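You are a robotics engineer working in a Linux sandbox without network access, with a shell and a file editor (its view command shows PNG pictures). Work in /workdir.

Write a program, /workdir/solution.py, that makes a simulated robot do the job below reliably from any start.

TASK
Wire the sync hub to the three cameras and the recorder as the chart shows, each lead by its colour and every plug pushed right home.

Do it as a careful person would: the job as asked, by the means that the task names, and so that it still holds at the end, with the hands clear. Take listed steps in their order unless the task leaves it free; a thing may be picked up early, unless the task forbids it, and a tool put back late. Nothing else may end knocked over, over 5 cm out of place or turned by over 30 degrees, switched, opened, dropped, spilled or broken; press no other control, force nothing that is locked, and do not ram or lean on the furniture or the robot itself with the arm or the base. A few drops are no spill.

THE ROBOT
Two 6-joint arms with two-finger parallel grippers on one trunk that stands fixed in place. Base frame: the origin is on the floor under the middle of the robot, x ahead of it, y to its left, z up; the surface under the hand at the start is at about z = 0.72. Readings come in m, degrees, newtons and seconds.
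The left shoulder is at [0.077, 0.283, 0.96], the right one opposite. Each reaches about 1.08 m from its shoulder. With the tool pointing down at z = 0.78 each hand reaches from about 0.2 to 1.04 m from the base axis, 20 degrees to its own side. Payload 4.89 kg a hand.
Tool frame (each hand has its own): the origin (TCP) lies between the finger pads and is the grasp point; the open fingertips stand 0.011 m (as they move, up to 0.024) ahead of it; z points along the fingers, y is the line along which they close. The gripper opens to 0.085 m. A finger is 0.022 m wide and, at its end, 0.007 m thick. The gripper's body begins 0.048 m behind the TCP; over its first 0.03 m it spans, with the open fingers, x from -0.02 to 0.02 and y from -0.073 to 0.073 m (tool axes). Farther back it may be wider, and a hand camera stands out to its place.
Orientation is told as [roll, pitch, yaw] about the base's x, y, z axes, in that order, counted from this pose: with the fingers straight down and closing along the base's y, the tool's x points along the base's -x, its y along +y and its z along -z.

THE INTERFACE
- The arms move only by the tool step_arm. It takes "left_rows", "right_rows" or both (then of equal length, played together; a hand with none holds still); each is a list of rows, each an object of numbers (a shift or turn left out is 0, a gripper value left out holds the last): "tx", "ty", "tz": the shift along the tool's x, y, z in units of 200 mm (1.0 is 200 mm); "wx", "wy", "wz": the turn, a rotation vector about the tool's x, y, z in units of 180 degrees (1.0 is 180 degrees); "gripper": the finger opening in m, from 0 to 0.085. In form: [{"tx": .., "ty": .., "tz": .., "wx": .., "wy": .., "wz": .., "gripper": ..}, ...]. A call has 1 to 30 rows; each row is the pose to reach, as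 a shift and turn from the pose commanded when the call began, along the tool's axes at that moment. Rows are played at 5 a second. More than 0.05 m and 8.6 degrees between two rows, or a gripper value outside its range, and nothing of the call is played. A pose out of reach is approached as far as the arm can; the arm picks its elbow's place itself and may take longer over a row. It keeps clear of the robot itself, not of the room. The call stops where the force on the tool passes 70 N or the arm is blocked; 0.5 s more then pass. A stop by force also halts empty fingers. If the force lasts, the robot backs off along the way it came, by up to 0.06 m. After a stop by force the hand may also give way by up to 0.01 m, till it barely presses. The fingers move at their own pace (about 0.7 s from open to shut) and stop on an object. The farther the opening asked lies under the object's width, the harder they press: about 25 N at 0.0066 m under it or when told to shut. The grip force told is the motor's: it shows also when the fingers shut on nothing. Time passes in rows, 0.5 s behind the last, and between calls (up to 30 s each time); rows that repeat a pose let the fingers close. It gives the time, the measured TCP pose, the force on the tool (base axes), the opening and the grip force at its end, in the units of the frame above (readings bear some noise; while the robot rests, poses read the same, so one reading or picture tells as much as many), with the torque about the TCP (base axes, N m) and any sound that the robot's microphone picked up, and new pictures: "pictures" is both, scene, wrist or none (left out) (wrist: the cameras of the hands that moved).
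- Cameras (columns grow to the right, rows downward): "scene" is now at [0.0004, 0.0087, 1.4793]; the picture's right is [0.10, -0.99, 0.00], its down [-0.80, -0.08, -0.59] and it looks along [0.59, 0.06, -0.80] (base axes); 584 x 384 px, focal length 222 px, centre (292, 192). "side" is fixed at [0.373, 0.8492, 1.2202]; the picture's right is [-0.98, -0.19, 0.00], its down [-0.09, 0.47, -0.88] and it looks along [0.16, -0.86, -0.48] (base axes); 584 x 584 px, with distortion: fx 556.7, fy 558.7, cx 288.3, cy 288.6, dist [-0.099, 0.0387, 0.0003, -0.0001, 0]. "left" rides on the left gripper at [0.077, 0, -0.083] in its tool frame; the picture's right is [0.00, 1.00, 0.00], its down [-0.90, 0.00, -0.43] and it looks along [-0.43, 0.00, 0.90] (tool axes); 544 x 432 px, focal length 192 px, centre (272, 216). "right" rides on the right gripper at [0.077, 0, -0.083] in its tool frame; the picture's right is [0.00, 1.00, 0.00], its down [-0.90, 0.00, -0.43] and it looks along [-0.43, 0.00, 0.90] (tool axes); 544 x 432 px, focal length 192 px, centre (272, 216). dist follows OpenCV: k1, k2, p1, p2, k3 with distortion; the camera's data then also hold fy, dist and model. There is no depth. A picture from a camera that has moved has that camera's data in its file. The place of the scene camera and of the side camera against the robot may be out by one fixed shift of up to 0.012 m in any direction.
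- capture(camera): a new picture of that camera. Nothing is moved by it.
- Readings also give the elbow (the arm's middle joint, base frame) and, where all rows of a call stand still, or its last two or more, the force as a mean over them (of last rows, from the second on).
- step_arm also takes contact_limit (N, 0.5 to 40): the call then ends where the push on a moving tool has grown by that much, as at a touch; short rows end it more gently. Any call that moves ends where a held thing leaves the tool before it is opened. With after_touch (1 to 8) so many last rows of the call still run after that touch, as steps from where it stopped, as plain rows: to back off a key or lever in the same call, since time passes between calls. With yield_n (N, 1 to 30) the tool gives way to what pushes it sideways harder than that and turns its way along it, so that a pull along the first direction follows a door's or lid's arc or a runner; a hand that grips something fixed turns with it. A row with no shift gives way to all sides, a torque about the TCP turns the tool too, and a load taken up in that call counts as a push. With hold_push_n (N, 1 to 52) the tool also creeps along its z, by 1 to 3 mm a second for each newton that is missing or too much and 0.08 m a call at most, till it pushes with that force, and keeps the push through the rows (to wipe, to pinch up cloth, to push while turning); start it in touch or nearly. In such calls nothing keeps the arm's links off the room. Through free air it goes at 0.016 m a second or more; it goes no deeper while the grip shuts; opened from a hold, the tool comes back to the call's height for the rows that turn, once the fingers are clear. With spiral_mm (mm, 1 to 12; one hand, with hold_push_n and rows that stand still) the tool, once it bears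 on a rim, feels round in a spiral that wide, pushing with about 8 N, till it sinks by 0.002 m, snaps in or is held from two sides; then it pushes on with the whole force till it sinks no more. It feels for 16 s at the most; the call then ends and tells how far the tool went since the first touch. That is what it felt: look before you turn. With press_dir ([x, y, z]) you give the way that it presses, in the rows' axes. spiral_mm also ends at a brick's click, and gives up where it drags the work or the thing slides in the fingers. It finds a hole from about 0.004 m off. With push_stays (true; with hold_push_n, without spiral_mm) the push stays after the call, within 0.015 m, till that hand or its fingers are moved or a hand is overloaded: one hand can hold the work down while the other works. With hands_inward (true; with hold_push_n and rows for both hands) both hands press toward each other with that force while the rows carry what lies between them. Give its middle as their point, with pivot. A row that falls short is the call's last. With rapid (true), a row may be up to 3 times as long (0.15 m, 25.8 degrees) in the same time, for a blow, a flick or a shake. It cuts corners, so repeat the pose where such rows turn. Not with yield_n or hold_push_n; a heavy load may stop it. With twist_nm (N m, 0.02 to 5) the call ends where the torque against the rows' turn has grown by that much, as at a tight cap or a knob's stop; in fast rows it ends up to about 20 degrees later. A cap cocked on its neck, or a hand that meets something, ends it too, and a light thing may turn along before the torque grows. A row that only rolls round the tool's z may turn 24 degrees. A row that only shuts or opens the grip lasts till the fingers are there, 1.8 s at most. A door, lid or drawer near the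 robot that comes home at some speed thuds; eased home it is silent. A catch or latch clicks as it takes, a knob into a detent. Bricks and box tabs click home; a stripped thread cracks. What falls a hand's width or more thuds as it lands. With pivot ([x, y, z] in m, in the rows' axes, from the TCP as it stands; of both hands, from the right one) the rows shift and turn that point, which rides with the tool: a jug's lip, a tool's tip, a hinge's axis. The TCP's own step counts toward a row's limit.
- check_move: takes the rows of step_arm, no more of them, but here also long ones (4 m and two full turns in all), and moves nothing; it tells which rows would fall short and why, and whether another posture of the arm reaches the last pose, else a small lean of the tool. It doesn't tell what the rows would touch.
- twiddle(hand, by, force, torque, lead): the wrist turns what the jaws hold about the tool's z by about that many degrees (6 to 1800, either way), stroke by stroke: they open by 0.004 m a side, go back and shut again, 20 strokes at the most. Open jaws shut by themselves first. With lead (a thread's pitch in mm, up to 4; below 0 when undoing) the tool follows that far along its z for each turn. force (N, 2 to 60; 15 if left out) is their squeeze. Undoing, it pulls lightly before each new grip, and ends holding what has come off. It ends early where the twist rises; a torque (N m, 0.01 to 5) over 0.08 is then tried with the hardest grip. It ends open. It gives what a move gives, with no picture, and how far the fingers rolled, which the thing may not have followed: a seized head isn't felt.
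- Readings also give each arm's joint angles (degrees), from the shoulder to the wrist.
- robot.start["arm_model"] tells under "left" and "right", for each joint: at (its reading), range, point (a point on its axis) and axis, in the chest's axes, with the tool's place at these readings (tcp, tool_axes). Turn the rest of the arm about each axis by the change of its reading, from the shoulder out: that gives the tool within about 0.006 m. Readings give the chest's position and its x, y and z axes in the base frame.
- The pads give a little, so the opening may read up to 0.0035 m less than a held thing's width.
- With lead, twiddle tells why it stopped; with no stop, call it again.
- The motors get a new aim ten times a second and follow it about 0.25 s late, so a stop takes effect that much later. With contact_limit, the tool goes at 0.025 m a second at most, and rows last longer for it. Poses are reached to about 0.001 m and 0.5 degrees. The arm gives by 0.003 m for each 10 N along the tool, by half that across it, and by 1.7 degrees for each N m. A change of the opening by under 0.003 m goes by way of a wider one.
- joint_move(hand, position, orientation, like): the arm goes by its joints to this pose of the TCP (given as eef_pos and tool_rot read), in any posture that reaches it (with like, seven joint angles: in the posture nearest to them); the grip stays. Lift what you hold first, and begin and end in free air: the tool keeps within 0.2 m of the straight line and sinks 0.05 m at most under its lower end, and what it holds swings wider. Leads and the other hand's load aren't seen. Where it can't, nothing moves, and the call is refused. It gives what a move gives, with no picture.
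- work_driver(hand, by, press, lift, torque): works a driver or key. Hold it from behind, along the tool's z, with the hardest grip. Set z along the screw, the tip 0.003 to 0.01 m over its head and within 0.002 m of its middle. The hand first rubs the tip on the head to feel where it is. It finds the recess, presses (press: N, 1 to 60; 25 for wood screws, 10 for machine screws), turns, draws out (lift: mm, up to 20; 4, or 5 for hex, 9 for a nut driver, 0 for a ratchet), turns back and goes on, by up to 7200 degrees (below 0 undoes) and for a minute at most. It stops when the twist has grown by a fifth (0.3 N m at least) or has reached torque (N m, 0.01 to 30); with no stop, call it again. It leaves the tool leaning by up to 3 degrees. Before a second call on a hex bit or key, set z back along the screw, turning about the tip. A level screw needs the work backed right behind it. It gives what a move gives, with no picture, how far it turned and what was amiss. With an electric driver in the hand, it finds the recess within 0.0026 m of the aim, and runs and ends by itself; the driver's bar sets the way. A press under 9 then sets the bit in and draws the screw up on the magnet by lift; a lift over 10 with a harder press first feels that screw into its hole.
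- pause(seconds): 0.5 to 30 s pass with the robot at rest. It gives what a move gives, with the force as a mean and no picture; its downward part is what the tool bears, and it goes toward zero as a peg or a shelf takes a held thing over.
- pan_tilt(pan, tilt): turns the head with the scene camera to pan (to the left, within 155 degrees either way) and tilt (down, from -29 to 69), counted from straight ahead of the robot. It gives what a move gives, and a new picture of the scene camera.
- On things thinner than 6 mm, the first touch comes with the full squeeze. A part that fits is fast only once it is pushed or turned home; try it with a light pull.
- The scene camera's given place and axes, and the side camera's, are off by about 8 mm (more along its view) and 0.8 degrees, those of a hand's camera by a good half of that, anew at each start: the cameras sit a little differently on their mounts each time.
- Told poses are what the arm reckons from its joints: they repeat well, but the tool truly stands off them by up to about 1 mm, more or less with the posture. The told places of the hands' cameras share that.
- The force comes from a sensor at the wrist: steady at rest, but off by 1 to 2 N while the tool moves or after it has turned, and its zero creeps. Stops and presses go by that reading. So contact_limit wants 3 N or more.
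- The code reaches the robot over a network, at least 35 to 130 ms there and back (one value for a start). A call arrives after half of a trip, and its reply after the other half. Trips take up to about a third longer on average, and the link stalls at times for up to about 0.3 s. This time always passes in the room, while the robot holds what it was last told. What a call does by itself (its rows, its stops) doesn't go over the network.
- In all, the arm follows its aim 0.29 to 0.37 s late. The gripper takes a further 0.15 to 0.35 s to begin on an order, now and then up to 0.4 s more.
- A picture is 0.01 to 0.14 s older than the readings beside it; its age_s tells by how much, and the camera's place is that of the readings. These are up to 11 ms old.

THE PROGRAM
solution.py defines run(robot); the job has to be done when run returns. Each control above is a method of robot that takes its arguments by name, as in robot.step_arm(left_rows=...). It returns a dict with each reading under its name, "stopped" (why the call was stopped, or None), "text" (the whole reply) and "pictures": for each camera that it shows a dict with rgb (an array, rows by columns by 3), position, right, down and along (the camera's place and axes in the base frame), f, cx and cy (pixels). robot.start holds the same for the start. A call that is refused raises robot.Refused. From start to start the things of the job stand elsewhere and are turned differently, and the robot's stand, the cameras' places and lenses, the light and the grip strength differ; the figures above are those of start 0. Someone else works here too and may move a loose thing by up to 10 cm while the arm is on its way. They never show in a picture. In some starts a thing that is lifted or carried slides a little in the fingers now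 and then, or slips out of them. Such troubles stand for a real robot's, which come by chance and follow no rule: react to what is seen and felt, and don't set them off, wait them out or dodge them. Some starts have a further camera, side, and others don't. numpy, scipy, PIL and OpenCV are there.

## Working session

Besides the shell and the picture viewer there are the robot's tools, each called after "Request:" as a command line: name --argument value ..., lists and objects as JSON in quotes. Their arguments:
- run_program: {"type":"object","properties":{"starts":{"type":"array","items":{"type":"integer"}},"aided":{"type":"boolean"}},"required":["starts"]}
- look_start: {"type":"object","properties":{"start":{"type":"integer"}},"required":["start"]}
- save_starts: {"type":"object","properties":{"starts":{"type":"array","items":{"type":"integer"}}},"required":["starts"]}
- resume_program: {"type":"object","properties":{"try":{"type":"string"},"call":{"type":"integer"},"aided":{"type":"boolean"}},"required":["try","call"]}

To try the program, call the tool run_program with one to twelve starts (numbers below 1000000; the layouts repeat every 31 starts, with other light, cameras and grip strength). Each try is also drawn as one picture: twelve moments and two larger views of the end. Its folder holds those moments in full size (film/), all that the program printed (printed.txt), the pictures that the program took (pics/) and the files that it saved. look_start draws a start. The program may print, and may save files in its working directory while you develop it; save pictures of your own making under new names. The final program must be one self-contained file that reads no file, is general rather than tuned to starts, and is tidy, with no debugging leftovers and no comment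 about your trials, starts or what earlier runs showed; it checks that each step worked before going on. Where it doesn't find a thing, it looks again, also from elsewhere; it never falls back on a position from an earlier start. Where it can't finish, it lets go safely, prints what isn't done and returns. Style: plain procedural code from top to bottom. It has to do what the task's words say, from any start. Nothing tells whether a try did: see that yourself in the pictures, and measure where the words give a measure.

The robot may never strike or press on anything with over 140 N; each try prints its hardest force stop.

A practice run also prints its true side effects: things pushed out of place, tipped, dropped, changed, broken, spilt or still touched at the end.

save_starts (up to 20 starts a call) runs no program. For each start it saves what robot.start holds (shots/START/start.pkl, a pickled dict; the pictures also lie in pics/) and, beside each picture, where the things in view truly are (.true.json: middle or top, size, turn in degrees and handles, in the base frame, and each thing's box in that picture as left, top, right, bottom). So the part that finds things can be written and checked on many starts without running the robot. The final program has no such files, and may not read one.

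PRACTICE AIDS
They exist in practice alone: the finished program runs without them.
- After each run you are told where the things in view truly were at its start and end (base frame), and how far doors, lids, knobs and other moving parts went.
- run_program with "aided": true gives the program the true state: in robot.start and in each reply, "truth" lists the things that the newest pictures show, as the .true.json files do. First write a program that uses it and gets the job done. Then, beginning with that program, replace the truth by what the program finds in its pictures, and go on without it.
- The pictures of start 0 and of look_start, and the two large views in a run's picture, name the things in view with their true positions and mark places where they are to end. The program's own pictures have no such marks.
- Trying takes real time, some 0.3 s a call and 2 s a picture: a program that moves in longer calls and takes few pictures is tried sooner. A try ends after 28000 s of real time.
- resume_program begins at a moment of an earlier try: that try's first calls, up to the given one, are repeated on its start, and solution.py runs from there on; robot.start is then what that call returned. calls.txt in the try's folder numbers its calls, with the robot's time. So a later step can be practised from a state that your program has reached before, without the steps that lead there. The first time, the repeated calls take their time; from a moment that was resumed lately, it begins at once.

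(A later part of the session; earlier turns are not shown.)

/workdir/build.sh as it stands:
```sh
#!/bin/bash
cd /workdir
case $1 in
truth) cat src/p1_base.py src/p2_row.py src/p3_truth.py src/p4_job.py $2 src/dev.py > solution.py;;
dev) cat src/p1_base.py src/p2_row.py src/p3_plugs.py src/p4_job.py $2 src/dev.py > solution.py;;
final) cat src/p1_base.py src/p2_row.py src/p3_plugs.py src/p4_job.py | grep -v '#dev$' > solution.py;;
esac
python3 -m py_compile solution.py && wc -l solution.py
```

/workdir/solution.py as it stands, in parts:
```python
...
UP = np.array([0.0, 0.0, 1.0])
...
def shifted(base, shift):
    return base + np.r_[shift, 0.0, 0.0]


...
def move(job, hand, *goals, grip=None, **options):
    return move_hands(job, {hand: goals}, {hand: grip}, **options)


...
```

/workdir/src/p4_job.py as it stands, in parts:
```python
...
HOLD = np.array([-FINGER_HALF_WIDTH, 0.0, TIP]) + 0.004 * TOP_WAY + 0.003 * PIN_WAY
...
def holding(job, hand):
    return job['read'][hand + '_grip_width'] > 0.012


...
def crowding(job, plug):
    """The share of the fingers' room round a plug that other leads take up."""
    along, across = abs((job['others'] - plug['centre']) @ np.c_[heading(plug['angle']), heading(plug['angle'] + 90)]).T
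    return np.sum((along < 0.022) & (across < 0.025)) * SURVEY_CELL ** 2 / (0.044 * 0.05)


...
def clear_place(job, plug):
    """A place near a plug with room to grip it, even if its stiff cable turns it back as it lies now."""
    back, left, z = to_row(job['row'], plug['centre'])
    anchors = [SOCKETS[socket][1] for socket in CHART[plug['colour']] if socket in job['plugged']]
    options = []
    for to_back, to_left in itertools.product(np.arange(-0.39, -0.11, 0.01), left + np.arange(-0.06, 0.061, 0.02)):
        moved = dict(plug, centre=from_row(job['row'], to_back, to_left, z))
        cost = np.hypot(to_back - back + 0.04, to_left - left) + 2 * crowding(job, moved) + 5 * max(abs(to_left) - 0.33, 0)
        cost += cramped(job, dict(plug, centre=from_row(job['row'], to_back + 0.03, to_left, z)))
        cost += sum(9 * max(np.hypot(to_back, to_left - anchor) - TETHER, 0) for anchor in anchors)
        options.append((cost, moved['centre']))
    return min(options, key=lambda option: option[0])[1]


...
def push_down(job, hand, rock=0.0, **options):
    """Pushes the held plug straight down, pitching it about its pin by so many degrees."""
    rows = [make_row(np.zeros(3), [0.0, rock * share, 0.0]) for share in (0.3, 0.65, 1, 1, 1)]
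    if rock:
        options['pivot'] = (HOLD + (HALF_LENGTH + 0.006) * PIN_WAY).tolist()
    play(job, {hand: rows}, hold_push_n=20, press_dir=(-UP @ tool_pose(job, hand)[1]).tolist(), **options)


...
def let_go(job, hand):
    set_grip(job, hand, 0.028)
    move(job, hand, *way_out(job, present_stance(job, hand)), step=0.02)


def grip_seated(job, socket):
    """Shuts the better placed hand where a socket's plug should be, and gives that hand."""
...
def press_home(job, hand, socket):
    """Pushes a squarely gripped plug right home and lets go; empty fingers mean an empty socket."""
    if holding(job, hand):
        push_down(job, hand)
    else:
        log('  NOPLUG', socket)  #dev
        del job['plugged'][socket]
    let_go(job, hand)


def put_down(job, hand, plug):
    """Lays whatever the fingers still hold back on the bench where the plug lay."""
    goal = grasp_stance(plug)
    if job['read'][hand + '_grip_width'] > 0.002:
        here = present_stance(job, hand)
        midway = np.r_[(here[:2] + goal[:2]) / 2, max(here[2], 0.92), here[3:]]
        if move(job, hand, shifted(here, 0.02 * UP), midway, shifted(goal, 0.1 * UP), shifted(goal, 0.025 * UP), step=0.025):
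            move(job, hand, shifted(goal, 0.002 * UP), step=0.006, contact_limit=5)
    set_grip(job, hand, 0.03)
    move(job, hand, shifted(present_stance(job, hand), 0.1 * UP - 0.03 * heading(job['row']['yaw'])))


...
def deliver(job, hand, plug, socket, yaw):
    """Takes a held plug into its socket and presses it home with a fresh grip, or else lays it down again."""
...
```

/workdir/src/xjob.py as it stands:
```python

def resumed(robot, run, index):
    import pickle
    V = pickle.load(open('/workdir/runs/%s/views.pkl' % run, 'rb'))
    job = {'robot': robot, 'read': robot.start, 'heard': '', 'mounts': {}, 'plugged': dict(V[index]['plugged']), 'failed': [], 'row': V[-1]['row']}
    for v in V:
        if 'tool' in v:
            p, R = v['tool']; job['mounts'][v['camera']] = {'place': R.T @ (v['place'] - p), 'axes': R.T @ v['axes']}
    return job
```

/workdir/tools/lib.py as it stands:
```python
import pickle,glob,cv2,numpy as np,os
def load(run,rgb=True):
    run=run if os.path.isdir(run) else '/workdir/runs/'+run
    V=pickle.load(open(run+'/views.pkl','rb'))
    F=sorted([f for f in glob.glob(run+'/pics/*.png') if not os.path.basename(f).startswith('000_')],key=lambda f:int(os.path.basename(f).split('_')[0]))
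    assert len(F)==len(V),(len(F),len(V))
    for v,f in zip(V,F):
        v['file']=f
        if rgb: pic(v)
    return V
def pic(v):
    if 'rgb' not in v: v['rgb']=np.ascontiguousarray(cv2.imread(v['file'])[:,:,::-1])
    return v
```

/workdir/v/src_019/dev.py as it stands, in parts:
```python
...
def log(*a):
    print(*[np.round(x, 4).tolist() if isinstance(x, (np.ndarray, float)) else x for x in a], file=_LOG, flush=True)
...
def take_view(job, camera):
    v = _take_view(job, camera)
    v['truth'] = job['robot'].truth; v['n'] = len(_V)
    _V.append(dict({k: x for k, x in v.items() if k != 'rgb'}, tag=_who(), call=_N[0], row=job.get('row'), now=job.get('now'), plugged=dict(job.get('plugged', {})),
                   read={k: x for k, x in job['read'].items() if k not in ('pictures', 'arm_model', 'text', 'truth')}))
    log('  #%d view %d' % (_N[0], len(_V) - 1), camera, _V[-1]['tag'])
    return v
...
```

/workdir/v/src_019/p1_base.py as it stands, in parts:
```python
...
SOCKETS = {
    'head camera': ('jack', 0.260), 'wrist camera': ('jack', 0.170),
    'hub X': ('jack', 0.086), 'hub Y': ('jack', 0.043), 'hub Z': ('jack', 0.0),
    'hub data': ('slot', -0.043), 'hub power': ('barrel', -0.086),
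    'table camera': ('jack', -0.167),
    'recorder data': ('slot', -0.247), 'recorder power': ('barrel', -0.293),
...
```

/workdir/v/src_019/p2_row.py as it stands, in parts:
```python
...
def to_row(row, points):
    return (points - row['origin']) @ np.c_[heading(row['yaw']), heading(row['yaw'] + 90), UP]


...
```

```bash
cd /workdir && python3 - <<'E'
s=open('src/p4_job.py').read()
s=s.replace("""        cost = np.hypot(to_back - back + 0.04, to_left - left) + 2 * crowding(job, moved) + 5 * max(abs(to_left) - 0.33, 0)
""","""        cost = np.hypot(to_back - back + 0.04, to_left - left) + 5 * max(abs(to_left) - 0.33, 0)
        cost += 2 * crowding(job, moved)
""")
s=s.replace("""        if move(job, hand, shifted(here, 0.02 * UP), midway, shifted(goal, 0.1 * UP), shifted(goal, 0.025 * UP), step=0.025):
""","""        way = [shifted(here, 0.02 * UP), midway, shifted(goal, 0.1 * UP), shifted(goal, 0.025 * UP)]
        if move(job, hand, *way, step=0.025):
""")
open('src/p4_job.py','w').write(s)
E
./build.sh final && awk 'length>120' solution.py; rm -rf v/src_025; cp -r src v/src_025
```

```text
902 solution.py
```

Request:
run_program --starts '[114,115,116,117,118,119,120,121,122,123,124,125]'

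```text
start 114: the program ran to its end; ended at 521 s after 273 calls; force stops 0; side effects: none; picture: runs/025_start114/film.png
truly, at the start (base frame, m): red sync lead middle [0.468, 0.018, 0.723]; red plug middle [0.454, 0.267, 0.727], turned 3.0 degrees; red plug middle [0.482, -0.23, 0.727], turned -177.0 degrees; white sync lead middle [0.588, 0.049, 0.723]; white plug middle [0.613, 0.294, 0.727], turned -5.0 degrees; white plug middle [0.567, -0.196, 0.727], turned 175.0 degrees; yellow sync lead middle [0.61, -0.048, 0.723]; yellow plug middle [0.617, 0.201, 0.727], turned -1.0 degrees; yellow plug middle [0.611, -0.298, 0.727], turned -179.0 degrees; black sync lead middle [0.65, 0.099, 0.723]; black plug middle [0.679, 0.344, 0.727], turned -7.0 degrees; black plug middle [0.621, -0.146, 0.727], turned 173.0 degrees; green sync lead middle [0.714, 0.102, 0.723]; green plug middle [0.724, 0.352, 0.727], turned -4.0 degrees; green plug middle [0.711, -0.146, 0.727], turned 179.0 degrees; round bubble level middle [0.575, 0.397, 0.729], turned 0.0 degrees
truly, at the end (base frame, m): red sync lead middle [0.834, 0.13, 0.832]; red plug middle [0.767, 0.26, 0.775], turned 60.0 degrees; red plug middle [0.767, 0.043, 0.775], turned -179.0 degrees; white sync lead middle [0.808, -0.12, 0.788]; white plug middle [0.766, -0.043, 0.778], turned 0.0 degrees; white plug middle [0.767, -0.247, 0.778], turned -180.0 degrees; yellow sync lead middle [0.833, -0.031, 0.837]; yellow plug middle [0.767, 0.086, 0.775], turned 0.0 degrees; yellow plug middle [0.767, -0.167, 0.775], turned 121.0 degrees; black sync lead middle [0.792, -0.155, 0.821]; black plug middle [0.766, -0.086, 0.778], turned -2.0 degrees; black plug middle [0.766, -0.294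, 0.778], turned 120.0 degrees; green sync lead middle [0.828, 0.061, 0.811]; green plug middle [0.767, 0.17, 0.775], turned 59.0 degrees; green plug middle [0.767, 0.0, 0.775], turned -179.0 degrees; white pattern block middle [0.511, 0.525, 0.732], turned -90.0 degrees
All five leads are plugged in.

start 115: the program ran to its end; ended at 585 s after 283 calls; force stops 0; side effects: none; picture: runs/025_start115/film.png
truly, at the start (base frame, m): red sync lead middle [0.483, 0.062, 0.723]; red plug middle [0.484, 0.311, 0.727], turned 0.0 degrees; red plug middle [0.482, -0.187, 0.727], turned 180.0 degrees; white sync lead middle [0.537, -0.003, 0.723]; white plug middle [0.534, 0.244, 0.727], turned 1.0 degrees; white plug middle [0.541, -0.249, 0.727], turned -179.0 degrees; yellow sync lead middle [0.602, 0.028, 0.723]; yellow plug middle [0.611, 0.277, 0.727], turned -2.0 degrees; yellow plug middle [0.594, -0.221, 0.727], turned 178.0 degrees; black sync lead middle [0.696, 0.065, 0.724]; black plug middle [0.685, 0.308, 0.727], turned 10.0 degrees; black plug middle [0.662, -0.177, 0.728], turned 159.0 degrees; green sync lead middle [0.684, -0.086, 0.724]; green plug middle [0.639, 0.148, 0.727], turned 28.0 degrees; green plug middle [0.682, -0.331, 0.727], turned -179.0 degrees; yellow pattern block middle [0.511, 0.397, 0.732], turned -86.0 degrees
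truly, at the end (base frame, m): red sync lead middle [0.825, 0.128, 0.812]; red plug middle [0.767, 0.26, 0.775], turned 59.0 degrees; red plug middle [0.767, 0.043, 0.775], turned -178.0 degrees; white sync lead middle [0.808, -0.123, 0.788]; white plug middle [0.767, -0.043, 0.778], turned 0.0 degrees; white plug middle [0.767, -0.248, 0.778], turned 180.0 degrees; yellow sync lead middle [0.834, -0.028, 0.839]; yellow plug middle [0.767, 0.086, 0.775], turned 1.0 degrees; yellow plug middle [0.767, -0.167, 0.775], turned 121.0 degrees; black sync lead middle [0.736, -0.167, 0.817]; black plug middle [0.767, -0.293, 0.777], turned 121.0 degrees; black plug middle [0.767, -0.086, 0.777], turned 89.0 degrees; green sync lead middle [0.825, 0.047, 0.8]; green plug middle [0.767, 0.17, 0.775], turned 61.0 degrees; green plug middle [0.767, 0.0, 0.775], turned 179.0 degrees; white pattern block middle [0.511, 0.525, 0.732], turned -90.0 degrees
All five leads are plugged in.

start 116: the program ran to its end; ended at 524 s after 264 calls; force stops 0; side effects: none; picture: runs/025_start116/film.png
truly, at the start (base frame, m): red sync lead middle [0.588, -0.263, 0.723]; red plug middle [0.601, -0.015, 0.727], turned -3.0 degrees; red plug middle [0.574, -0.512, 0.727], turned 177.0 degrees; white sync lead middle [0.696, -0.156, 0.723]; white plug middle [0.719, 0.087, 0.727], turned -8.0 degrees; white plug middle [0.667, -0.397, 0.728], turned 176.0 degrees; yellow sync lead middle [0.673, -0.288, 0.724]; yellow plug middle [0.713, -0.047, 0.728], turned -19.0 degrees; yellow plug middle [0.642, -0.533, 0.727], turned 174.0 degrees; black sync lead middle [0.766, -0.118, 0.723]; black plug middle [0.781, 0.127, 0.727], turned -7.0 degrees; black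 plug middle [0.751, -0.364, 0.727], turned 176.0 degrees; green sync lead middle [0.773, -0.239, 0.723]; green plug middle [0.802, 0.009, 0.727], turned -14.0 degrees; green plug middle [0.76, -0.487, 0.727], turned 177.0 degrees; yellow pattern block middle [0.611, 0.197, 0.732], turned -86.0 degrees
truly, at the end (base frame, m): red sync lead middle [0.911, -0.077, 0.829]; red plug middle [0.867, 0.06, 0.775], turned 61.0 degrees; red plug middle [0.867, -0.157, 0.775], turned 179.0 degrees; white sync lead middle [0.912, -0.323, 0.783]; white plug middle [0.867, -0.447, 0.778], turned -179.0 degrees; white plug middle [0.866, -0.243, 0.778], turned 0.0 degrees; yellow sync lead middle [0.933, -0.237, 0.816]; yellow plug middle [0.867, -0.367, 0.775], turned 121.0 degrees; yellow plug middle [0.867, -0.114, 0.775], turned -1.0 degrees; black sync lead middle [0.888, -0.362, 0.8]; black plug middle [0.866, -0.286, 0.778], turned 0.0 degrees; black plug middle [0.867, -0.493, 0.777], turned 120.0 degrees; green sync lead middle [0.919, -0.14, 0.797]; green plug middle [0.867, -0.2, 0.775], turned 179.0 degrees; green plug middle [0.867, -0.03, 0.775], turned 59.0 degrees; white pattern block middle [0.611, 0.325, 0.732], turned -90.0 degrees
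All five leads are plugged in.

start 117: the program ran to its end; ended at 501 s after 262 calls; force stops 0; side effects: none; picture: runs/025_start117/film.png
truly, at the start (base frame, m): red sync lead middle [0.488, -0.031, 0.723]; red plug middle [0.459, 0.216, 0.727], turned 7.0 degrees; red plug middle [0.517, -0.279, 0.727], turned -173.0 degrees; white sync lead middle [0.547, 0.014, 0.723]; white plug middle [0.53, 0.26, 0.727], turned 4.0 degrees; white plug middle [0.566, -0.231, 0.727], turned -176.0 degrees; yellow sync lead middle [0.628, -0.022, 0.723]; yellow plug middle [0.631, 0.225, 0.727], turned -8.0 degrees; yellow plug middle [0.649, -0.27, 0.727], turned -174.0 degrees; black sync lead middle [0.606, 0.086, 0.723]; black plug middle [0.61, 0.333, 0.727], turned 1.0 degrees; black plug middle [0.597, -0.161, 0.727], turned 174.0 degrees; green sync lead middle [0.684, 0.005, 0.723]; green plug middle [0.693, 0.253, 0.727], turned -9.0 degrees; green plug middle [0.621, -0.227, 0.728], turned 147.0 degrees; round bubble level middle [0.575, 0.447, 0.729], turned 0.0 degrees
truly, at the end (base frame, m): red sync lead middle [0.806, 0.173, 0.842]; red plug middle [0.767, 0.31, 0.775], turned 60.0 degrees; red plug middle [0.767, 0.093, 0.775], turned -180.0 degrees; white sync lead middle [0.811, -0.075, 0.788]; white plug middle [0.767, 0.007, 0.778], turned 1.0 degrees; white plug middle [0.767, -0.198, 0.778], turned 179.0 degrees; yellow sync lead middle [0.834, 0.017, 0.834]; yellow plug middle [0.767, 0.136, 0.775], turned 1.0 degrees; yellow plug middle [0.767, -0.117, 0.775], turned 120.0 degrees; black sync lead middle [0.795, -0.099, 0.815]; black plug middle [0.766, -0.036, 0.778], turned 90.0 degrees; black plug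 middle [0.767, -0.243, 0.777], turned 122.0 degrees; green sync lead middle [0.824, 0.109, 0.804]; green plug middle [0.767, 0.05, 0.775], turned -179.0 degrees; green plug middle [0.767, 0.22, 0.775], turned 61.0 degrees; white pattern block middle [0.511, 0.575, 0.732], turned -90.0 degrees
All five leads are plugged in.

start 118: the program ran to its end; ended at 504 s after 262 calls; force stops 0; side effects: none; picture: runs/025_start118/film.png
truly, at the start (base frame, m): red sync lead middle [0.473, 0.028, 0.723]; red plug middle [0.501, 0.275, 0.727], turned -6.0 degrees; red plug middle [0.446, -0.22, 0.727], turned 174.0 degrees; white sync lead middle [0.567, -0.026, 0.723]; white plug middle [0.544, 0.219, 0.727], turned 6.0 degrees; white plug middle [0.592, -0.271, 0.727], turned -174.0 degrees; yellow sync lead middle [0.65, 0.122, 0.724]; yellow plug middle [0.703, 0.363, 0.727], turned -11.0 degrees; yellow plug middle [0.593, -0.119, 0.727], turned 170.0 degrees; black sync lead middle [0.626, 0.053, 0.723]; black plug middle [0.625, 0.299, 0.727], turned 1.0 degrees; black plug middle [0.631, -0.194, 0.727], turned 178.0 degrees; green sync lead middle [0.676, 0.022, 0.724]; green plug middle [0.645, 0.267, 0.727], turned 11.0 degrees; green plug middle [0.659, -0.225, 0.727], turned 172.0 degrees; round bubble level middle [0.575, 0.447, 0.729], turned 0.0 degrees
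truly, at the end (base frame, m): red sync lead middle [0.826, 0.178, 0.812]; red plug middle [0.767, 0.31, 0.775], turned 59.0 degrees; red plug middle [0.767, 0.093, 0.775], turned 180.0 degrees; white sync lead middle [0.81, -0.076, 0.788]; white plug middle [0.767, 0.007, 0.778], turned 1.0 degrees; white plug middle [0.768, -0.197, 0.778], turned 179.0 degrees; yellow sync lead middle [0.831, 0.02, 0.827]; yellow plug middle [0.767, 0.136, 0.775], turned 0.0 degrees; yellow plug middle [0.767, -0.117, 0.775], turned 121.0 degrees; black sync lead middle [0.794, -0.107, 0.82]; black plug middle [0.767, -0.036, 0.777], turned 0.0 degrees; black plug middle [0.767, -0.243, 0.777], turned 121.0 degrees; green sync lead middle [0.822, 0.108, 0.802]; green plug middle [0.767, 0.05, 0.775], turned 180.0 degrees; green plug middle [0.767, 0.22, 0.775], turned 60.0 degrees; white pattern block middle [0.511, 0.575, 0.732], turned -90.0 degrees
All five leads are plugged in.

start 119: the program ran to its end; ended at 550 s after 272 calls; force stops 0; side effects: none; picture: runs/025_start119/film.png
truly, at the start (base frame, m): red sync lead middle [0.497, 0.083, 0.724]; red plug middle [0.48, 0.331, 0.727], turned 4.0 degrees; red plug middle [0.496, -0.166, 0.727], turned -178.0 degrees; white sync lead middle [0.507, 0.005, 0.723]; white plug middle [0.453, 0.243, 0.727], turned 7.0 degrees; white plug middle [0.562, -0.233, 0.727], turned -168.0 degrees; yellow sync lead middle [0.6, -0.128, 0.723]; yellow plug middle [0.607, 0.121, 0.727], turned -1.0 degrees; yellow plug middle [0.595, -0.377, 0.727], turned 179.0 degrees; black sync lead middle [0.651, 0.067, 0.723]; black plug middle [0.659, 0.314, 0.727], turned -2.0 degrees; black plug middle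 [0.643, -0.179, 0.727], turned 178.0 degrees; green sync lead middle [0.694, -0.035, 0.723]; green plug middle [0.667, 0.213, 0.727], turned 6.0 degrees; green plug middle [0.719, -0.283, 0.727], turned -174.0 degrees; round bubble level middle [0.575, 0.397, 0.729], turned 0.0 degrees
truly, at the end (base frame, m): red sync lead middle [0.834, 0.129, 0.831]; red plug middle [0.767, 0.26, 0.775], turned 60.0 degrees; red plug middle [0.767, 0.043, 0.775], turned -179.0 degrees; white sync lead middle [0.81, -0.124, 0.788]; white plug middle [0.767, -0.043, 0.778], turned 0.0 degrees; white plug middle [0.768, -0.248, 0.778], turned 180.0 degrees; yellow sync lead middle [0.837, -0.035, 0.839]; yellow plug middle [0.767, 0.086, 0.775], turned -1.0 degrees; yellow plug middle [0.767, -0.167, 0.775], turned 120.0 degrees; black sync lead middle [0.793, -0.154, 0.818]; black plug middle [0.766, -0.086, 0.778], turned 1.0 degrees; black plug middle [0.766, -0.294, 0.778], turned 121.0 degrees; green sync lead middle [0.825, 0.064, 0.803]; green plug middle [0.767, 0.17, 0.775], turned 60.0 degrees; green plug middle [0.767, 0.0, 0.775], turned -179.0 degrees; white pattern block middle [0.511, 0.525, 0.732], turned -90.0 degrees
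All five leads are plugged in.

start 120: the program ran to its end; ended at 538 s after 263 calls; force stops 0; side effects: none; picture: runs/025_start120/film.png
truly, at the start (base frame, m): red sync lead middle [0.552, -0.239, 0.723]; red plug middle [0.575, 0.009, 0.727], turned -5.0 degrees; red plug middle [0.529, -0.487, 0.727], turned 175.0 degrees; white sync lead middle [0.605, -0.15, 0.723]; white plug middle [0.622, 0.096, 0.727], turned -4.0 degrees; white plug middle [0.589, -0.396, 0.727], turned 176.0 degrees; yellow sync lead middle [0.641, -0.058, 0.723]; yellow plug middle [0.636, 0.191, 0.727], turned 1.0 degrees; yellow plug middle [0.647, -0.307, 0.727], turned -179.0 degrees; black sync lead middle [0.715, -0.079, 0.724]; black plug middle [0.72, 0.167, 0.727], turned 1.0 degrees; black plug middle [0.73, -0.324, 0.727], turned -177.0 degrees; green sync lead middle [0.726, -0.229, 0.723]; green plug middle [0.748, 0.013, 0.727], turned 8.0 degrees; green plug middle [0.697, -0.473, 0.727], turned 180.0 degrees; yellow pattern block middle [0.561, 0.247, 0.732], turned -86.0 degrees
truly, at the end (base frame, m): red sync lead middle [0.856, -0.027, 0.841]; red plug middle [0.817, 0.11, 0.775], turned 59.0 degrees; red plug middle [0.817, -0.107, 0.775], turned 179.0 degrees; white sync lead middle [0.86, -0.27, 0.783]; white plug middle [0.817, -0.397, 0.778], turned 179.0 degrees; white plug middle [0.816, -0.193, 0.778], turned 0.0 degrees; yellow sync lead middle [0.879, -0.176, 0.834]; yellow plug middle [0.817, -0.064, 0.775], turned 0.0 degrees; yellow plug middle [0.817, -0.317, 0.775], turned 120.0 degrees; black sync lead middle [0.842, -0.308, 0.826]; black plug middle [0.816, -0.236, 0.778], turned 0.0 degrees; black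 plug middle [0.816, -0.444, 0.778], turned 120.0 degrees; green sync lead middle [0.865, -0.088, 0.784]; green plug middle [0.817, -0.15, 0.775], turned 179.0 degrees; green plug middle [0.817, 0.02, 0.775], turned 59.0 degrees; white pattern block middle [0.561, 0.375, 0.732], turned -90.0 degrees
All five leads are plugged in.

start 121: the program ran to its end; ended at 514 s after 272 calls; force stops 0; side effects: none; picture: runs/025_start121/film.png
truly, at the start (base frame, m): red sync lead middle [0.506, -0.033, 0.723]; red plug middle [0.463, 0.212, 0.727], turned 10.0 degrees; red plug middle [0.549, -0.278, 0.727], turned -170.0 degrees; white sync lead middle [0.575, 0.13, 0.723]; white plug middle [0.573, 0.377, 0.727], turned 1.0 degrees; white plug middle [0.579, -0.116, 0.727], turned -179.0 degrees; yellow sync lead middle [0.601, 0.015, 0.723]; yellow plug middle [0.586, 0.263, 0.727], turned 3.0 degrees; yellow plug middle [0.617, -0.234, 0.727], turned -177.0 degrees; black sync lead middle [0.661, 0.173, 0.723]; black plug middle [0.679, 0.418, 0.727], turned -7.0 degrees; black plug middle [0.643, -0.073, 0.727], turned 176.0 degrees; green sync lead middle [0.702, 0.041, 0.723]; green plug middle [0.713, 0.289, 0.727], turned -12.0 degrees; green plug middle [0.718, -0.206, 0.727], turned -176.0 degrees; round bubble level middle [0.575, 0.497, 0.729], turned 0.0 degrees
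truly, at the end (base frame, m): red sync lead middle [0.834, 0.229, 0.831]; red plug middle [0.767, 0.36, 0.775], turned 59.0 degrees; red plug middle [0.767, 0.143, 0.775], turned -180.0 degrees; white sync lead middle [0.809, -0.023, 0.788]; white plug middle [0.767, 0.057, 0.778], turned 0.0 degrees; white plug middle [0.767, -0.147, 0.778], turned -180.0 degrees; yellow sync lead middle [0.833, 0.07, 0.835]; yellow plug middle [0.767, 0.186, 0.775], turned 1.0 degrees; yellow plug middle [0.767, -0.067, 0.775], turned 120.0 degrees; black sync lead middle [0.787, -0.057, 0.802]; black plug middle [0.766, 0.014, 0.777], turned 0.0 degrees; black plug middle [0.766, -0.194, 0.778], turned 121.0 degrees; green sync lead middle [0.827, 0.161, 0.807]; green plug middle [0.767, 0.27, 0.775], turned 59.0 degrees; green plug middle [0.767, 0.1, 0.775], turned -179.0 degrees; white pattern block middle [0.511, 0.625, 0.732], turned -90.0 degrees
All five leads are plugged in.

start 122: the program ran to its end; ended at 506 s after 263 calls; force stops 0; side effects: none; picture: runs/025_start122/film.png
truly, at the start (base frame, m): red sync lead middle [0.463, -0.004, 0.723]; red plug middle [0.504, 0.241, 0.727], turned -9.0 degrees; red plug middle [0.423, -0.25, 0.727], turned 171.0 degrees; white sync lead middle [0.602, -0.017, 0.723]; white plug middle [0.563, 0.227, 0.727], turned 10.0 degrees; white plug middle [0.661, -0.255, 0.728], turned -159.0 degrees; yellow sync lead middle [0.675, -0.138, 0.724]; yellow plug middle [0.717, 0.104, 0.727], turned 0.0 degrees; yellow plug middle [0.608, -0.376, 0.727], turned 169.0 degrees; black sync lead middle [0.685, 0.116, 0.723]; black plug middle [0.713, 0.359, 0.727], turned -7.0 degrees; black plug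 middle [0.652, -0.128, 0.727], turned 177.0 degrees; green sync lead middle [0.675, 0.023, 0.724]; green plug middle [0.667, 0.271, 0.727], turned 0.0 degrees; green plug middle [0.677, -0.221, 0.727], turned 168.0 degrees; round bubble level middle [0.575, 0.397, 0.729], turned 0.0 degrees
truly, at the end (base frame, m): red sync lead middle [0.826, 0.131, 0.803]; red plug middle [0.767, 0.26, 0.775], turned 59.0 degrees; red plug middle [0.767, 0.043, 0.775], turned -180.0 degrees; white sync lead middle [0.816, -0.124, 0.781]; white plug middle [0.767, -0.247, 0.778], turned -180.0 degrees; white plug middle [0.767, -0.043, 0.778], turned 1.0 degrees; yellow sync lead middle [0.832, -0.033, 0.82]; yellow plug middle [0.767, 0.086, 0.775], turned 0.0 degrees; yellow plug middle [0.767, -0.167, 0.775], turned 121.0 degrees; black sync lead middle [0.787, -0.161, 0.802]; black plug middle [0.767, -0.086, 0.777], turned -1.0 degrees; black plug middle [0.766, -0.294, 0.778], turned 121.0 degrees; green sync lead middle [0.827, 0.064, 0.796]; green plug middle [0.767, 0.17, 0.775], turned 61.0 degrees; green plug middle [0.767, 0.0, 0.775], turned 180.0 degrees; white pattern block middle [0.511, 0.525, 0.732], turned -90.0 degrees
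All five leads are plugged in.

start 123: the program ran to its end; ended at 511 s after 264 calls; force stops 0; side effects: none; picture: runs/025_start123/film.png
truly, at the start (base frame, m): red sync lead middle [0.558, -0.022, 0.723]; red plug middle [0.57, 0.227, 0.727], turned -3.0 degrees; red plug middle [0.545, -0.271, 0.727], turned 177.0 degrees; white sync lead middle [0.513, 0.051, 0.723]; white plug middle [0.543, 0.296, 0.727], turned -7.0 degrees; white plug middle [0.485, -0.194, 0.727], turned 173.0 degrees; yellow sync lead middle [0.68, 0.193, 0.724]; yellow plug middle [0.729, 0.433, 0.727], turned -4.0 degrees; yellow plug middle [0.616, -0.042, 0.727], turned 173.0 degrees; black sync lead middle [0.688, 0.153, 0.724]; black plug middle [0.68, 0.398, 0.727], turned 0.0 degrees; black plug middle [0.665, -0.091, 0.727], turned 168.0 degrees; green sync lead middle [0.684, 0.068, 0.723]; green plug middle [0.696, 0.307, 0.728], turned 16.0 degrees; green plug middle [0.641, -0.174, 0.727], turned 176.0 degrees; round bubble level middle [0.575, 0.497, 0.729], turned 0.0 degrees
truly, at the end (base frame, m): red sync lead middle [0.837, 0.231, 0.826]; red plug middle [0.767, 0.143, 0.775], turned 180.0 degrees; red plug middle [0.767, 0.36, 0.775], turned 60.0 degrees; white sync lead middle [0.813, -0.027, 0.784]; white plug middle [0.767, -0.147, 0.778], turned -180.0 degrees; white plug middle [0.767, 0.057, 0.778], turned 1.0 degrees; yellow sync lead middle [0.822, 0.045, 0.81]; yellow plug middle [0.767, 0.186, 0.775], turned 90.0 degrees; yellow plug middle [0.767, -0.067, 0.775], turned -60.0 degrees; black sync lead middle [0.814, -0.09, 0.787]; black plug middle [0.766, 0.014, 0.778], turned -1.0 degrees; black plug middle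 [0.767, -0.193, 0.778], turned 31.0 degrees; green sync lead middle [0.814, 0.158, 0.784]; green plug middle [0.767, 0.1, 0.775], turned -180.0 degrees; green plug middle [0.767, 0.27, 0.775], turned 60.0 degrees; white pattern block middle [0.511, 0.625, 0.732], turned -90.0 degrees
All five leads are plugged in.

start 124: the program ran to its end; ended at 513 s after 262 calls; force stops 0; side effects: none; picture: runs/025_start124/film.png
truly, at the start (base frame, m): red sync lead middle [0.446, -0.028, 0.723]; red plug middle [0.437, 0.22, 0.727], turned 8.0 degrees; red plug middle [0.437, -0.277, 0.727], turned 178.0 degrees; white sync lead middle [0.478, 0.041, 0.723]; white plug middle [0.455, 0.286, 0.727], turned 5.0 degrees; white plug middle [0.505, -0.204, 0.727], turned -174.0 degrees; yellow sync lead middle [0.628, -0.058, 0.723]; yellow plug middle [0.67, 0.185, 0.727], turned -12.0 degrees; yellow plug middle [0.581, -0.301, 0.727], turned 171.0 degrees; black sync lead middle [0.644, 0.143, 0.724]; black plug middle [0.672, 0.387, 0.727], turned -9.0 degrees; black plug middle [0.587, -0.094, 0.728], turned 153.0 degrees; green sync lead middle [0.626, 0.05, 0.724]; green plug middle [0.652, 0.298, 0.73], turned -9.0 degrees; green plug middle [0.586, -0.195, 0.727], turned 173.0 degrees; brass thumb nut middle [0.588, 0.511, 0.728], turned 0.0 degrees
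truly, at the end (base frame, m): red sync lead middle [0.758, 0.173, 0.839]; red plug middle [0.717, 0.31, 0.775], turned 59.0 degrees; red plug middle [0.717, 0.093, 0.775], turned -180.0 degrees; white sync lead middle [0.76, -0.076, 0.788]; white plug middle [0.716, 0.007, 0.778], turned 1.0 degrees; white plug middle [0.717, -0.198, 0.778], turned -179.0 degrees; yellow sync lead middle [0.781, 0.019, 0.824]; yellow plug middle [0.717, 0.136, 0.775], turned 1.0 degrees; yellow plug middle [0.717, -0.117, 0.775], turned 121.0 degrees; black sync lead middle [0.747, -0.138, 0.797]; black plug middle [0.717, -0.243, 0.777], turned -60.0 degrees; black plug middle [0.717, -0.036, 0.777], turned 91.0 degrees; green sync lead middle [0.775, 0.107, 0.804]; green plug middle [0.717, 0.05, 0.775], turned 180.0 degrees; green plug middle [0.717, 0.22, 0.775], turned 61.0 degrees; white pattern block middle [0.461, 0.575, 0.732], turned -90.0 degrees
All five leads are plugged in.

start 125: the program ran to its end; ended at 525 s after 261 calls; force stops 0; side effects: none; picture: runs/025_start125/film.png
truly, at the start (base frame, m): red sync lead middle [0.467, -0.045, 0.723]; red plug middle [0.474, 0.204, 0.727], turned -2.0 degrees; red plug middle [0.46, -0.294, 0.727], turned 178.0 degrees; white sync lead middle [0.527, -0.039, 0.723]; white plug middle [0.523, 0.208, 0.727], turned 3.0 degrees; white plug middle [0.528, -0.285, 0.727], turned 180.0 degrees; yellow sync lead middle [0.551, 0.092, 0.723]; yellow plug middle [0.542, 0.341, 0.727], turned 12.0 degrees; yellow plug middle [0.549, -0.157, 0.727], turned -179.0 degrees; black sync lead middle [0.627, 0.188, 0.724]; black plug middle [0.673, 0.43, 0.727], turned -11.0 degrees; black plug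 middle [0.581, -0.053, 0.727], turned 169.0 degrees; green sync lead middle [0.636, 0.136, 0.723]; green plug middle [0.602, 0.382, 0.727], turned -4.0 degrees; green plug middle [0.662, -0.109, 0.727], turned 179.0 degrees; round bubble level middle [0.525, 0.447, 0.729], turned 0.0 degrees
truly, at the end (base frame, m): red sync lead middle [0.754, 0.174, 0.843]; red plug middle [0.717, 0.31, 0.775], turned 60.0 degrees; red plug middle [0.717, 0.093, 0.775], turned 179.0 degrees; white sync lead middle [0.758, -0.074, 0.788]; white plug middle [0.717, 0.007, 0.778], turned 0.0 degrees; white plug middle [0.717, -0.198, 0.778], turned 179.0 degrees; yellow sync lead middle [0.784, 0.017, 0.839]; yellow plug middle [0.717, 0.136, 0.775], turned 0.0 degrees; yellow plug middle [0.717, -0.117, 0.775], turned 120.0 degrees; black sync lead middle [0.739, -0.111, 0.799]; black plug middle [0.717, -0.036, 0.777], turned 1.0 degrees; black plug middle [0.717, -0.243, 0.777], turned 121.0 degrees; green sync lead middle [0.778, 0.112, 0.809]; green plug middle [0.717, 0.22, 0.775], turned 60.0 degrees; green plug middle [0.717, 0.05, 0.775], turned 179.0 degrees; white pattern block middle [0.461, 0.575, 0.732], turned -90.0 degrees
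All five leads are plugged in.
```

```bash
cd /workdir; cp solution.py v/solution_025.py; cat tools/final.py; python3 tools/final.py '019_*' | cut -c1-220; cat runs/025_start*/printed.txt | sort | uniq -c; ls runs/025_start115
```

```text
# final seat (z-770 / tilt) of each socket, aided runs
import sys;sys.path.insert(0,'/workdir/tools')
from lib import *
exec(open('/workdir/src/p1_base.py').read())
for a in sys.argv[1:]:
 for run in sorted(glob.glob('/workdir/runs/'+a)):
  V=pickle.load(open(run+'/views.pkl','rb'));H={}
  for v in V[-3:]:
    for t in v['truth'] or []:
        if 'plug' in t['name']:
            q=np.array(t['centre'])-v['row']['origin']
            for s,(k,l) in SOCKETS.items():
                if np.hypot(q[0],q[1]-l)<0.005 and q[2]<0.786: H[s]='%s%.1f/%d'%(t['name'][0],q[2]*1000-770,t['tilt'])
  print(run[14:],' '.join(H.get(s,'------') for s in SOCKETS))
019_start102 r5.0/1 g5.0/0 y5.0/1 r5.0/1 g5.0/1 w8.0/1 b7.0/1 y5.0/0 w8.0/1 b8.0/3
019_start103 r5.0/1 g5.0/0 y5.0/1 r5.0/1 g5.0/1 w8.0/2 b7.0/1 y5.0/0 w8.0/0 b8.0/3
019_start104 r5.0/1 g5.0/1 y5.0/1 r5.0/1 g5.0/1 w8.0/1 b8.0/3 y5.0/0 w8.0/2 b8.0/2
019_start105 r5.0/0 g5.0/0 y5.0/0 r5.0/0 g5.0/1 w8.0/0 b7.0/2 y5.0/0 w8.0/1 b8.0/3
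019_start106 r5.0/0 g5.0/0 y5.0/1 r5.0/1 g5.0/1 w8.0/3 b7.0/1 y5.0/1 w8.0/1 b8.0/4
019_start107 r5.0/0 g5.0/0 y5.0/0 r5.0/0 g5.0/0 w8.0/0 b7.0/1 y5.0/0 w8.0/2 b8.0/3
019_start108 r5.0/0 g5.0/0 y5.0/1 r5.0/1 g5.0/1 w8.0/0 b9.0/6 y5.0/0 w8.0/1 b7.0/2
019_start109 r5.0/0 g5.0/0 y5.0/1 r5.0/1 g5.0/1 w8.0/2 b7.0/1 y5.0/0 w8.0/1 b7.0/1
019_start110 r5.0/0 g5.0/0 y5.0/1 r5.0/1 g5.0/1 w8.0/2 b7.0/2 y5.0/0 w8.0/2 b8.0/3
019_start111 r5.0/0 g5.0/0 y5.0/1 r5.0/0 g5.0/0 w7.0/0 b7.0/1 y5.0/0 w8.0/1 b8.0/3
019_start112 r5.0/0 g5.0/0 y5.0/0 r5.0/0 g5.0/1 w8.0/0 b7.0/1 y5.0/0 w8.0/1 b7.0/1
019_start113 r5.0/1 g5.0/0 y5.0/0 r5.0/1 g5.0/1 w8.0/0 b7.0/2 y5.0/0 w8.0/0 b7.0/2
     12 All five leads are plugged in.
calls.txt
film
film.png
pics
printed.txt
solution.py
```

View /workdir/runs/025_start115/film.png

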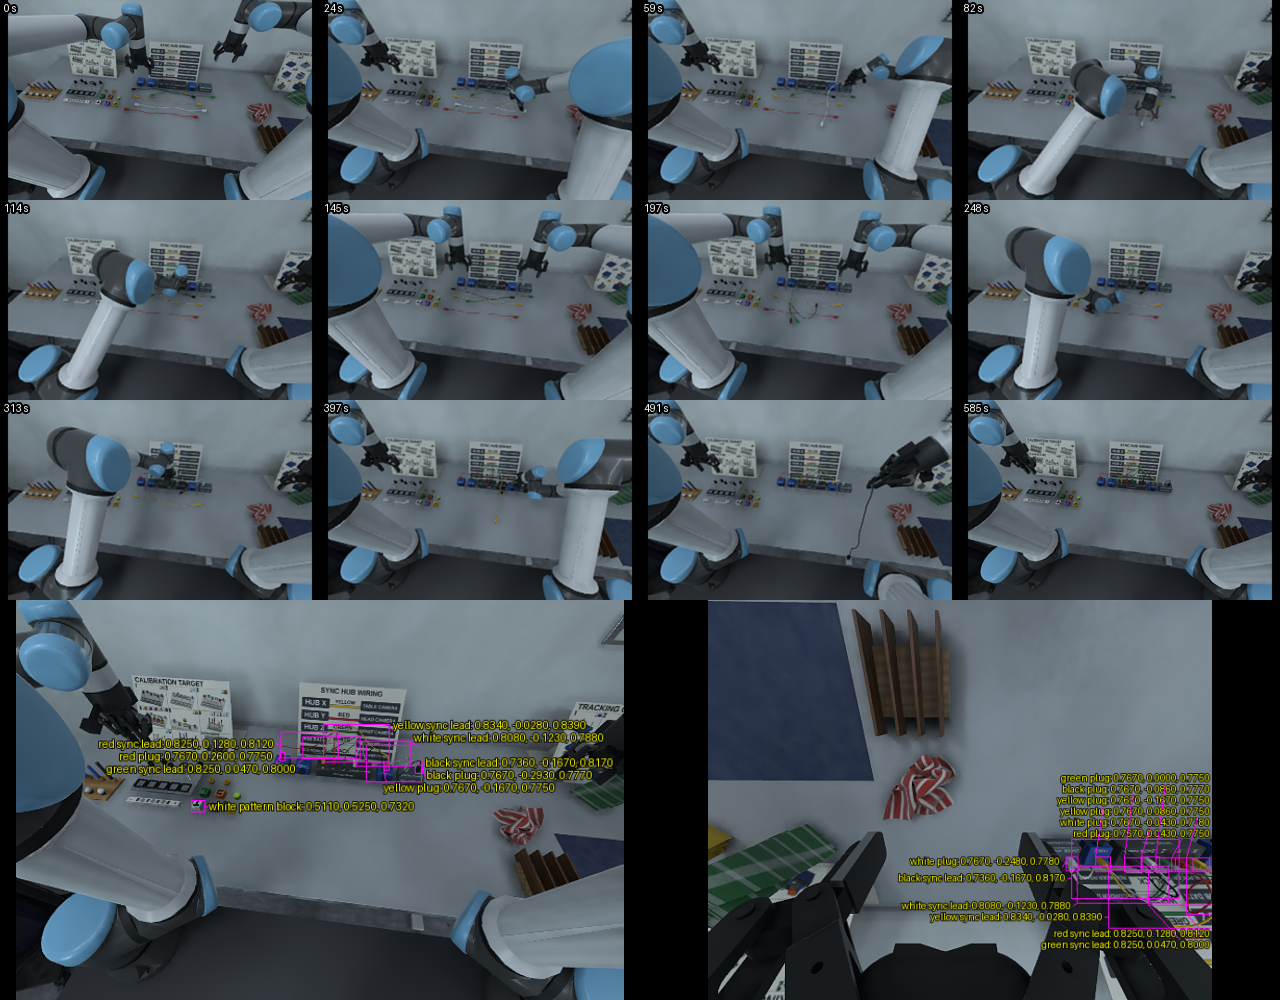

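```bash
cd /workdir && cat > src/x.py <<'E'

def run(robot):
    job = resumed(robot, '019_start108', 101)
    hand = 'right'; socket = 'hub power'; yaw = 0.0
    plug = {'colour': 'black', 'hold': HOLD, 'wide': False}
    global raise_loop
    raise_loop = lambda *a: True
    deliver(job, hand, plug, socket, yaw)
    for socket in ('hub power', 'recorder power', 'hub data', 'table camera'):
        for rock in (-3, 0, 2, -3, 3, 3, -3, 4):
            hand = grip_seated(job, socket)
            push_down(job, hand, rock)
            f = job['read'][hand + '_contact_force']
            let_go(job, hand)
            v = take_view(job, hand)
            for t in v['truth']:
                q = to_row(job['row'], np.array(t['centre']))
                if 'plug' in t['name'] and abs(q[1] - SOCKETS[socket][1]) < 0.01:
                    log('TILT', socket, rock, t['centre'], t['tilt'], f)
E
./build.sh dev "src/xjob.py src/x.py"
```

```text
1008 solution.py
```

Request:
resume_program --try "019_start108" --call 302 --aided true

```text
start 108: the program ran to its end; ended at 974 s after 281 calls; force stops 0; side effects: none; picture: runs/026_start108/film.png
truly, at the start (base frame, m): red sync lead middle [0.534, -0.008, 0.724]; red plug middle [0.479, 0.225, 0.727], turned -4.0 degrees; red plug middle [0.585, -0.241, 0.727], turned 175.0 degrees; white sync lead middle [0.523, 0.047, 0.723]; white plug middle [0.542, 0.293, 0.727], turned -4.0 degrees; white plug middle [0.504, -0.198, 0.727], turned 176.0 degrees; yellow sync lead middle [0.638, -0.044, 0.724]; yellow plug middle [0.588, 0.199, 0.727], turned 11.0 degrees; yellow plug middle [0.692, -0.285, 0.727], turned -164.0 degrees; black sync lead middle [0.645, 0.176, 0.723]; black plug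 middle [0.654, 0.42, 0.727], turned -5.0 degrees; black plug middle [0.605, -0.067, 0.727], turned 167.0 degrees; green sync lead middle [0.687, 0.054, 0.723]; green plug middle [0.695, 0.302, 0.727], turned -1.0 degrees; green plug middle [0.682, -0.195, 0.727], turned 179.0 degrees; yellow pattern block middle [0.511, 0.497, 0.732], turned -86.0 degrees
truly, at the end (base frame, m): red sync lead middle [0.84, 0.237, 0.838]; red plug middle [0.767, 0.36, 0.775], turned 60.0 degrees; red plug middle [0.767, 0.143, 0.775], turned -180.0 degrees; white sync lead middle [0.812, -0.025, 0.791]; white plug middle [0.767, 0.057, 0.778], turned 1.0 degrees; white plug middle [0.768, -0.147, 0.778], turned 179.0 degrees; yellow sync lead middle [0.75, 0.058, 0.803]; yellow plug middle [0.767, -0.067, 0.775], turned 120.0 degrees; yellow plug middle [0.767, 0.186, 0.775], turned -92.0 degrees; black sync lead middle [0.791, -0.067, 0.829]; black plug middle [0.767, 0.014, 0.777], turned 1.0 degrees; black plug middle [0.767, -0.192, 0.778], turned 122.0 degrees; green sync lead middle [0.827, 0.162, 0.805]; green plug middle [0.767, 0.27, 0.775], turned 60.0 degrees; green plug middle [0.767, 0.1, 0.775], turned -180.0 degrees; white pattern block middle [0.511, 0.625, 0.732], turned -90.0 degrees
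```

```bash
cd /workdir && grep -E "TILT|HEARD" runs/026_start108/log.txt | cut -c1-150; ./build.sh final
```

```text
  #17 t532 push_down<insert r [747.8, 14.5, 794.5] [-0.6, -37.0, 0.0] F[-1.5, 2.3, 2.6] w14.7 HEARD snap STOP row 5 (right hand): it sank and bears ag
TILT hub power -3 [0.766, 0.014, 0.777] 2 [-2.0, 2.1, 18.1]
TILT hub power 0 [0.766, 0.014, 0.777] 1 [-5.2, 1.5, 20.5]
TILT hub power 2 [0.767, 0.014, 0.777] 0 [-4.1, 2.6, 21.1]
TILT hub power -3 [0.766, 0.014, 0.778] 2 [-1.6, 3.5, 19.8]
TILT hub power 3 [0.767, 0.014, 0.777] 0 [-3.2, 1.3, 21.4]
TILT hub power 3 [0.767, 0.014, 0.777] 1 [-4.3, 1.0, 20.6]
TILT hub power -3 [0.767, 0.014, 0.777] 1 [-3.0, 3.4, 18.7]
TILT hub power 4 [0.767, 0.014, 0.777] 1 [-4.1, 2.1, 20.6]
TILT recorder power -3 [0.766, -0.194, 0.778] 3 [-0.4, 0.2, 18.2]
TILT recorder power 0 [0.766, -0.193, 0.778] 2 [-3.0, -2.3, 19.5]
TILT recorder power 2 [0.767, -0.193, 0.777] 1 [-2.5, -3.9, 19.9]
TILT recorder power -3 [0.766, -0.193, 0.778] 2 [0.1, -0.4, 18.9]
TILT recorder power 3 [0.767, -0.193, 0.777] 0 [-2.5, -0.9, 20.4]
TILT recorder power 3 [0.767, -0.193, 0.777] 1 [-5.3, -5.1, 20.3]
TILT recorder power -3 [0.767, -0.193, 0.777] 1 [-1.5, -1.2, 18.2]
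TILT recorder power 4 [0.767, -0.193, 0.777] 1 [-3.6, -1.3, 20.7]
TILT hub data -3 [0.767, 0.057, 0.778] 1 [-1.8, 3.7, 18.8]
TILT hub data 0 [0.767, 0.057, 0.778] 1 [-3.7, 3.1, 19.9]
TILT hub data 2 [0.767, 0.057, 0.777] 0 [-5.4, 2.0, 20.1]
TILT hub data -3 [0.767, 0.057, 0.778] 1 [-3.1, 2.2, 19.2]
TILT hub data 3 [0.767, 0.057, 0.778] 0 [-6.4, 2.4, 19.1]
TILT hub data 3 [0.767, 0.057, 0.778] 1 [-7.9, 1.9, 21.0]
TILT hub data -3 [0.767, 0.057, 0.778] 1 [-1.9, 1.2, 18.7]
TILT hub data 4 [0.767, 0.057, 0.778] 0 [-8.1, 3.5, 21.1]
TILT table camera -3 [0.767, -0.067, 0.775] 1 [-3.0, -2.3, 17.6]
TILT table camera 0 [0.767, -0.067, 0.775] 0 [-4.1, -5.6, 20.7]
TILT table camera 2 [0.767, -0.067, 0.775] 0 [-5.1, -4.8, 19.7]
TILT table camera -3 [0.767, -0.067, 0.775] 1 [-2.9, -1.9, 18.5]
TILT table camera 3 [0.767, -0.067, 0.775] 1 [-1.9, -4.5, 20.6]
TILT table camera 3 [0.767, -0.067, 0.775] 1 [-4.8, -6.1, 21.2]
TILT table camera -3 [0.767, -0.067, 0.775] 1 [0.7, -2.5, 18.7]
TILT table camera 4 [0.767, -0.067, 0.775] 1 [-5.7, -3.4, 20.5]
902 solution.py
```

```bash
cd /workdir && python3 - <<'E'
s=open('src/p4_job.py').read()
old='''    """Pushes a squarely gripped plug right home and lets go; empty fingers mean an empty socket."""
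    if holding(job, hand):
        push_down(job, hand)
'''
new='''    """Pushes a squarely gripped plug right home and lets go; empty fingers mean an empty socket."""
    if holding(job, hand):
        push_down(job, hand, rock=2)  # This makes up for the give of the wrist and the pads.
'''
assert old in s
open('src/p4_job.py','w').write(s.replace(old,new))
E
./build.sh final; rm -rf v/src_027; cp -r src v/src_027
cat > tools/segs.py <<'E'
# segments between surveys in final-build runs: calls/seconds (pictures)
import sys,glob
for run in sorted(glob.glob('/workdir/runs/'+sys.argv[1])):
    C=[l.split() for l in open(run+'/calls.txt') if l[0].isdigit()]
    k=[i for i in range(len(C)-1) if C[i][3]==C[i+1][3]=='capture']+[len(C)-1]
    print(run[14:],' '.join('%d/%.0f'%(b-a,float(C[b][1])-float(C[a][1]))+('' if (n:=sum(c[3]=='capture' for c in C[a+2:b]))==3 else '(p%d@%d)'%(n,a+1)) for a,b in zip(k,k[1:]) if b-a>4))
E
python3 tools/segs.py '025_*'
```

```text
902 solution.py
025_start114 26/52 24/42 11/21(p1@66) 25/54 24/40 25/50 24/48 25/53 24/42 26/56 23/44
025_start115 25/58 24/48 11/20(p1@65) 25/52 24/41 25/58 24/55 25/52 24/47 11/21(p1@223) 26/57 23/58
025_start116 26/60 24/41 26/55 24/44 25/56 24/43 26/55 24/44 26/60 23/48
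025_start117 25/57 24/40 26/53 24/42 25/55 24/41 25/50 24/42 26/54 23/47
025_start118 25/56 24/43 26/52 24/42 25/50 24/42 25/55 24/42 26/55 23/46
025_start119 25/57 24/44 11/21(p1@65) 25/57 24/42 25/57 24/48 25/55 24/42 26/59 23/49
025_start120 26/63 24/44 26/55 24/49 25/53 24/44 25/59 24/50 26/54 23/49
025_start121 25/57 24/40 11/21(p1@65) 25/52 24/41 25/51 24/43 25/51 24/43 26/52 23/42
025_start122 26/54 24/45 25/62 25/44 25/50 24/42 25/51 24/42 26/54 23/42
025_start123 27/60 24/42 26/55 24/42 26/62 24/43 25/52 24/43 25/51 23/41
025_start124 25/55 24/47 26/52 24/42 25/50 24/41 25/58 24/43 26/62 23/46
025_start125 25/58 24/43 25/56 24/48 25/49 24/47 25/52 24/47 26/59 23/47
```

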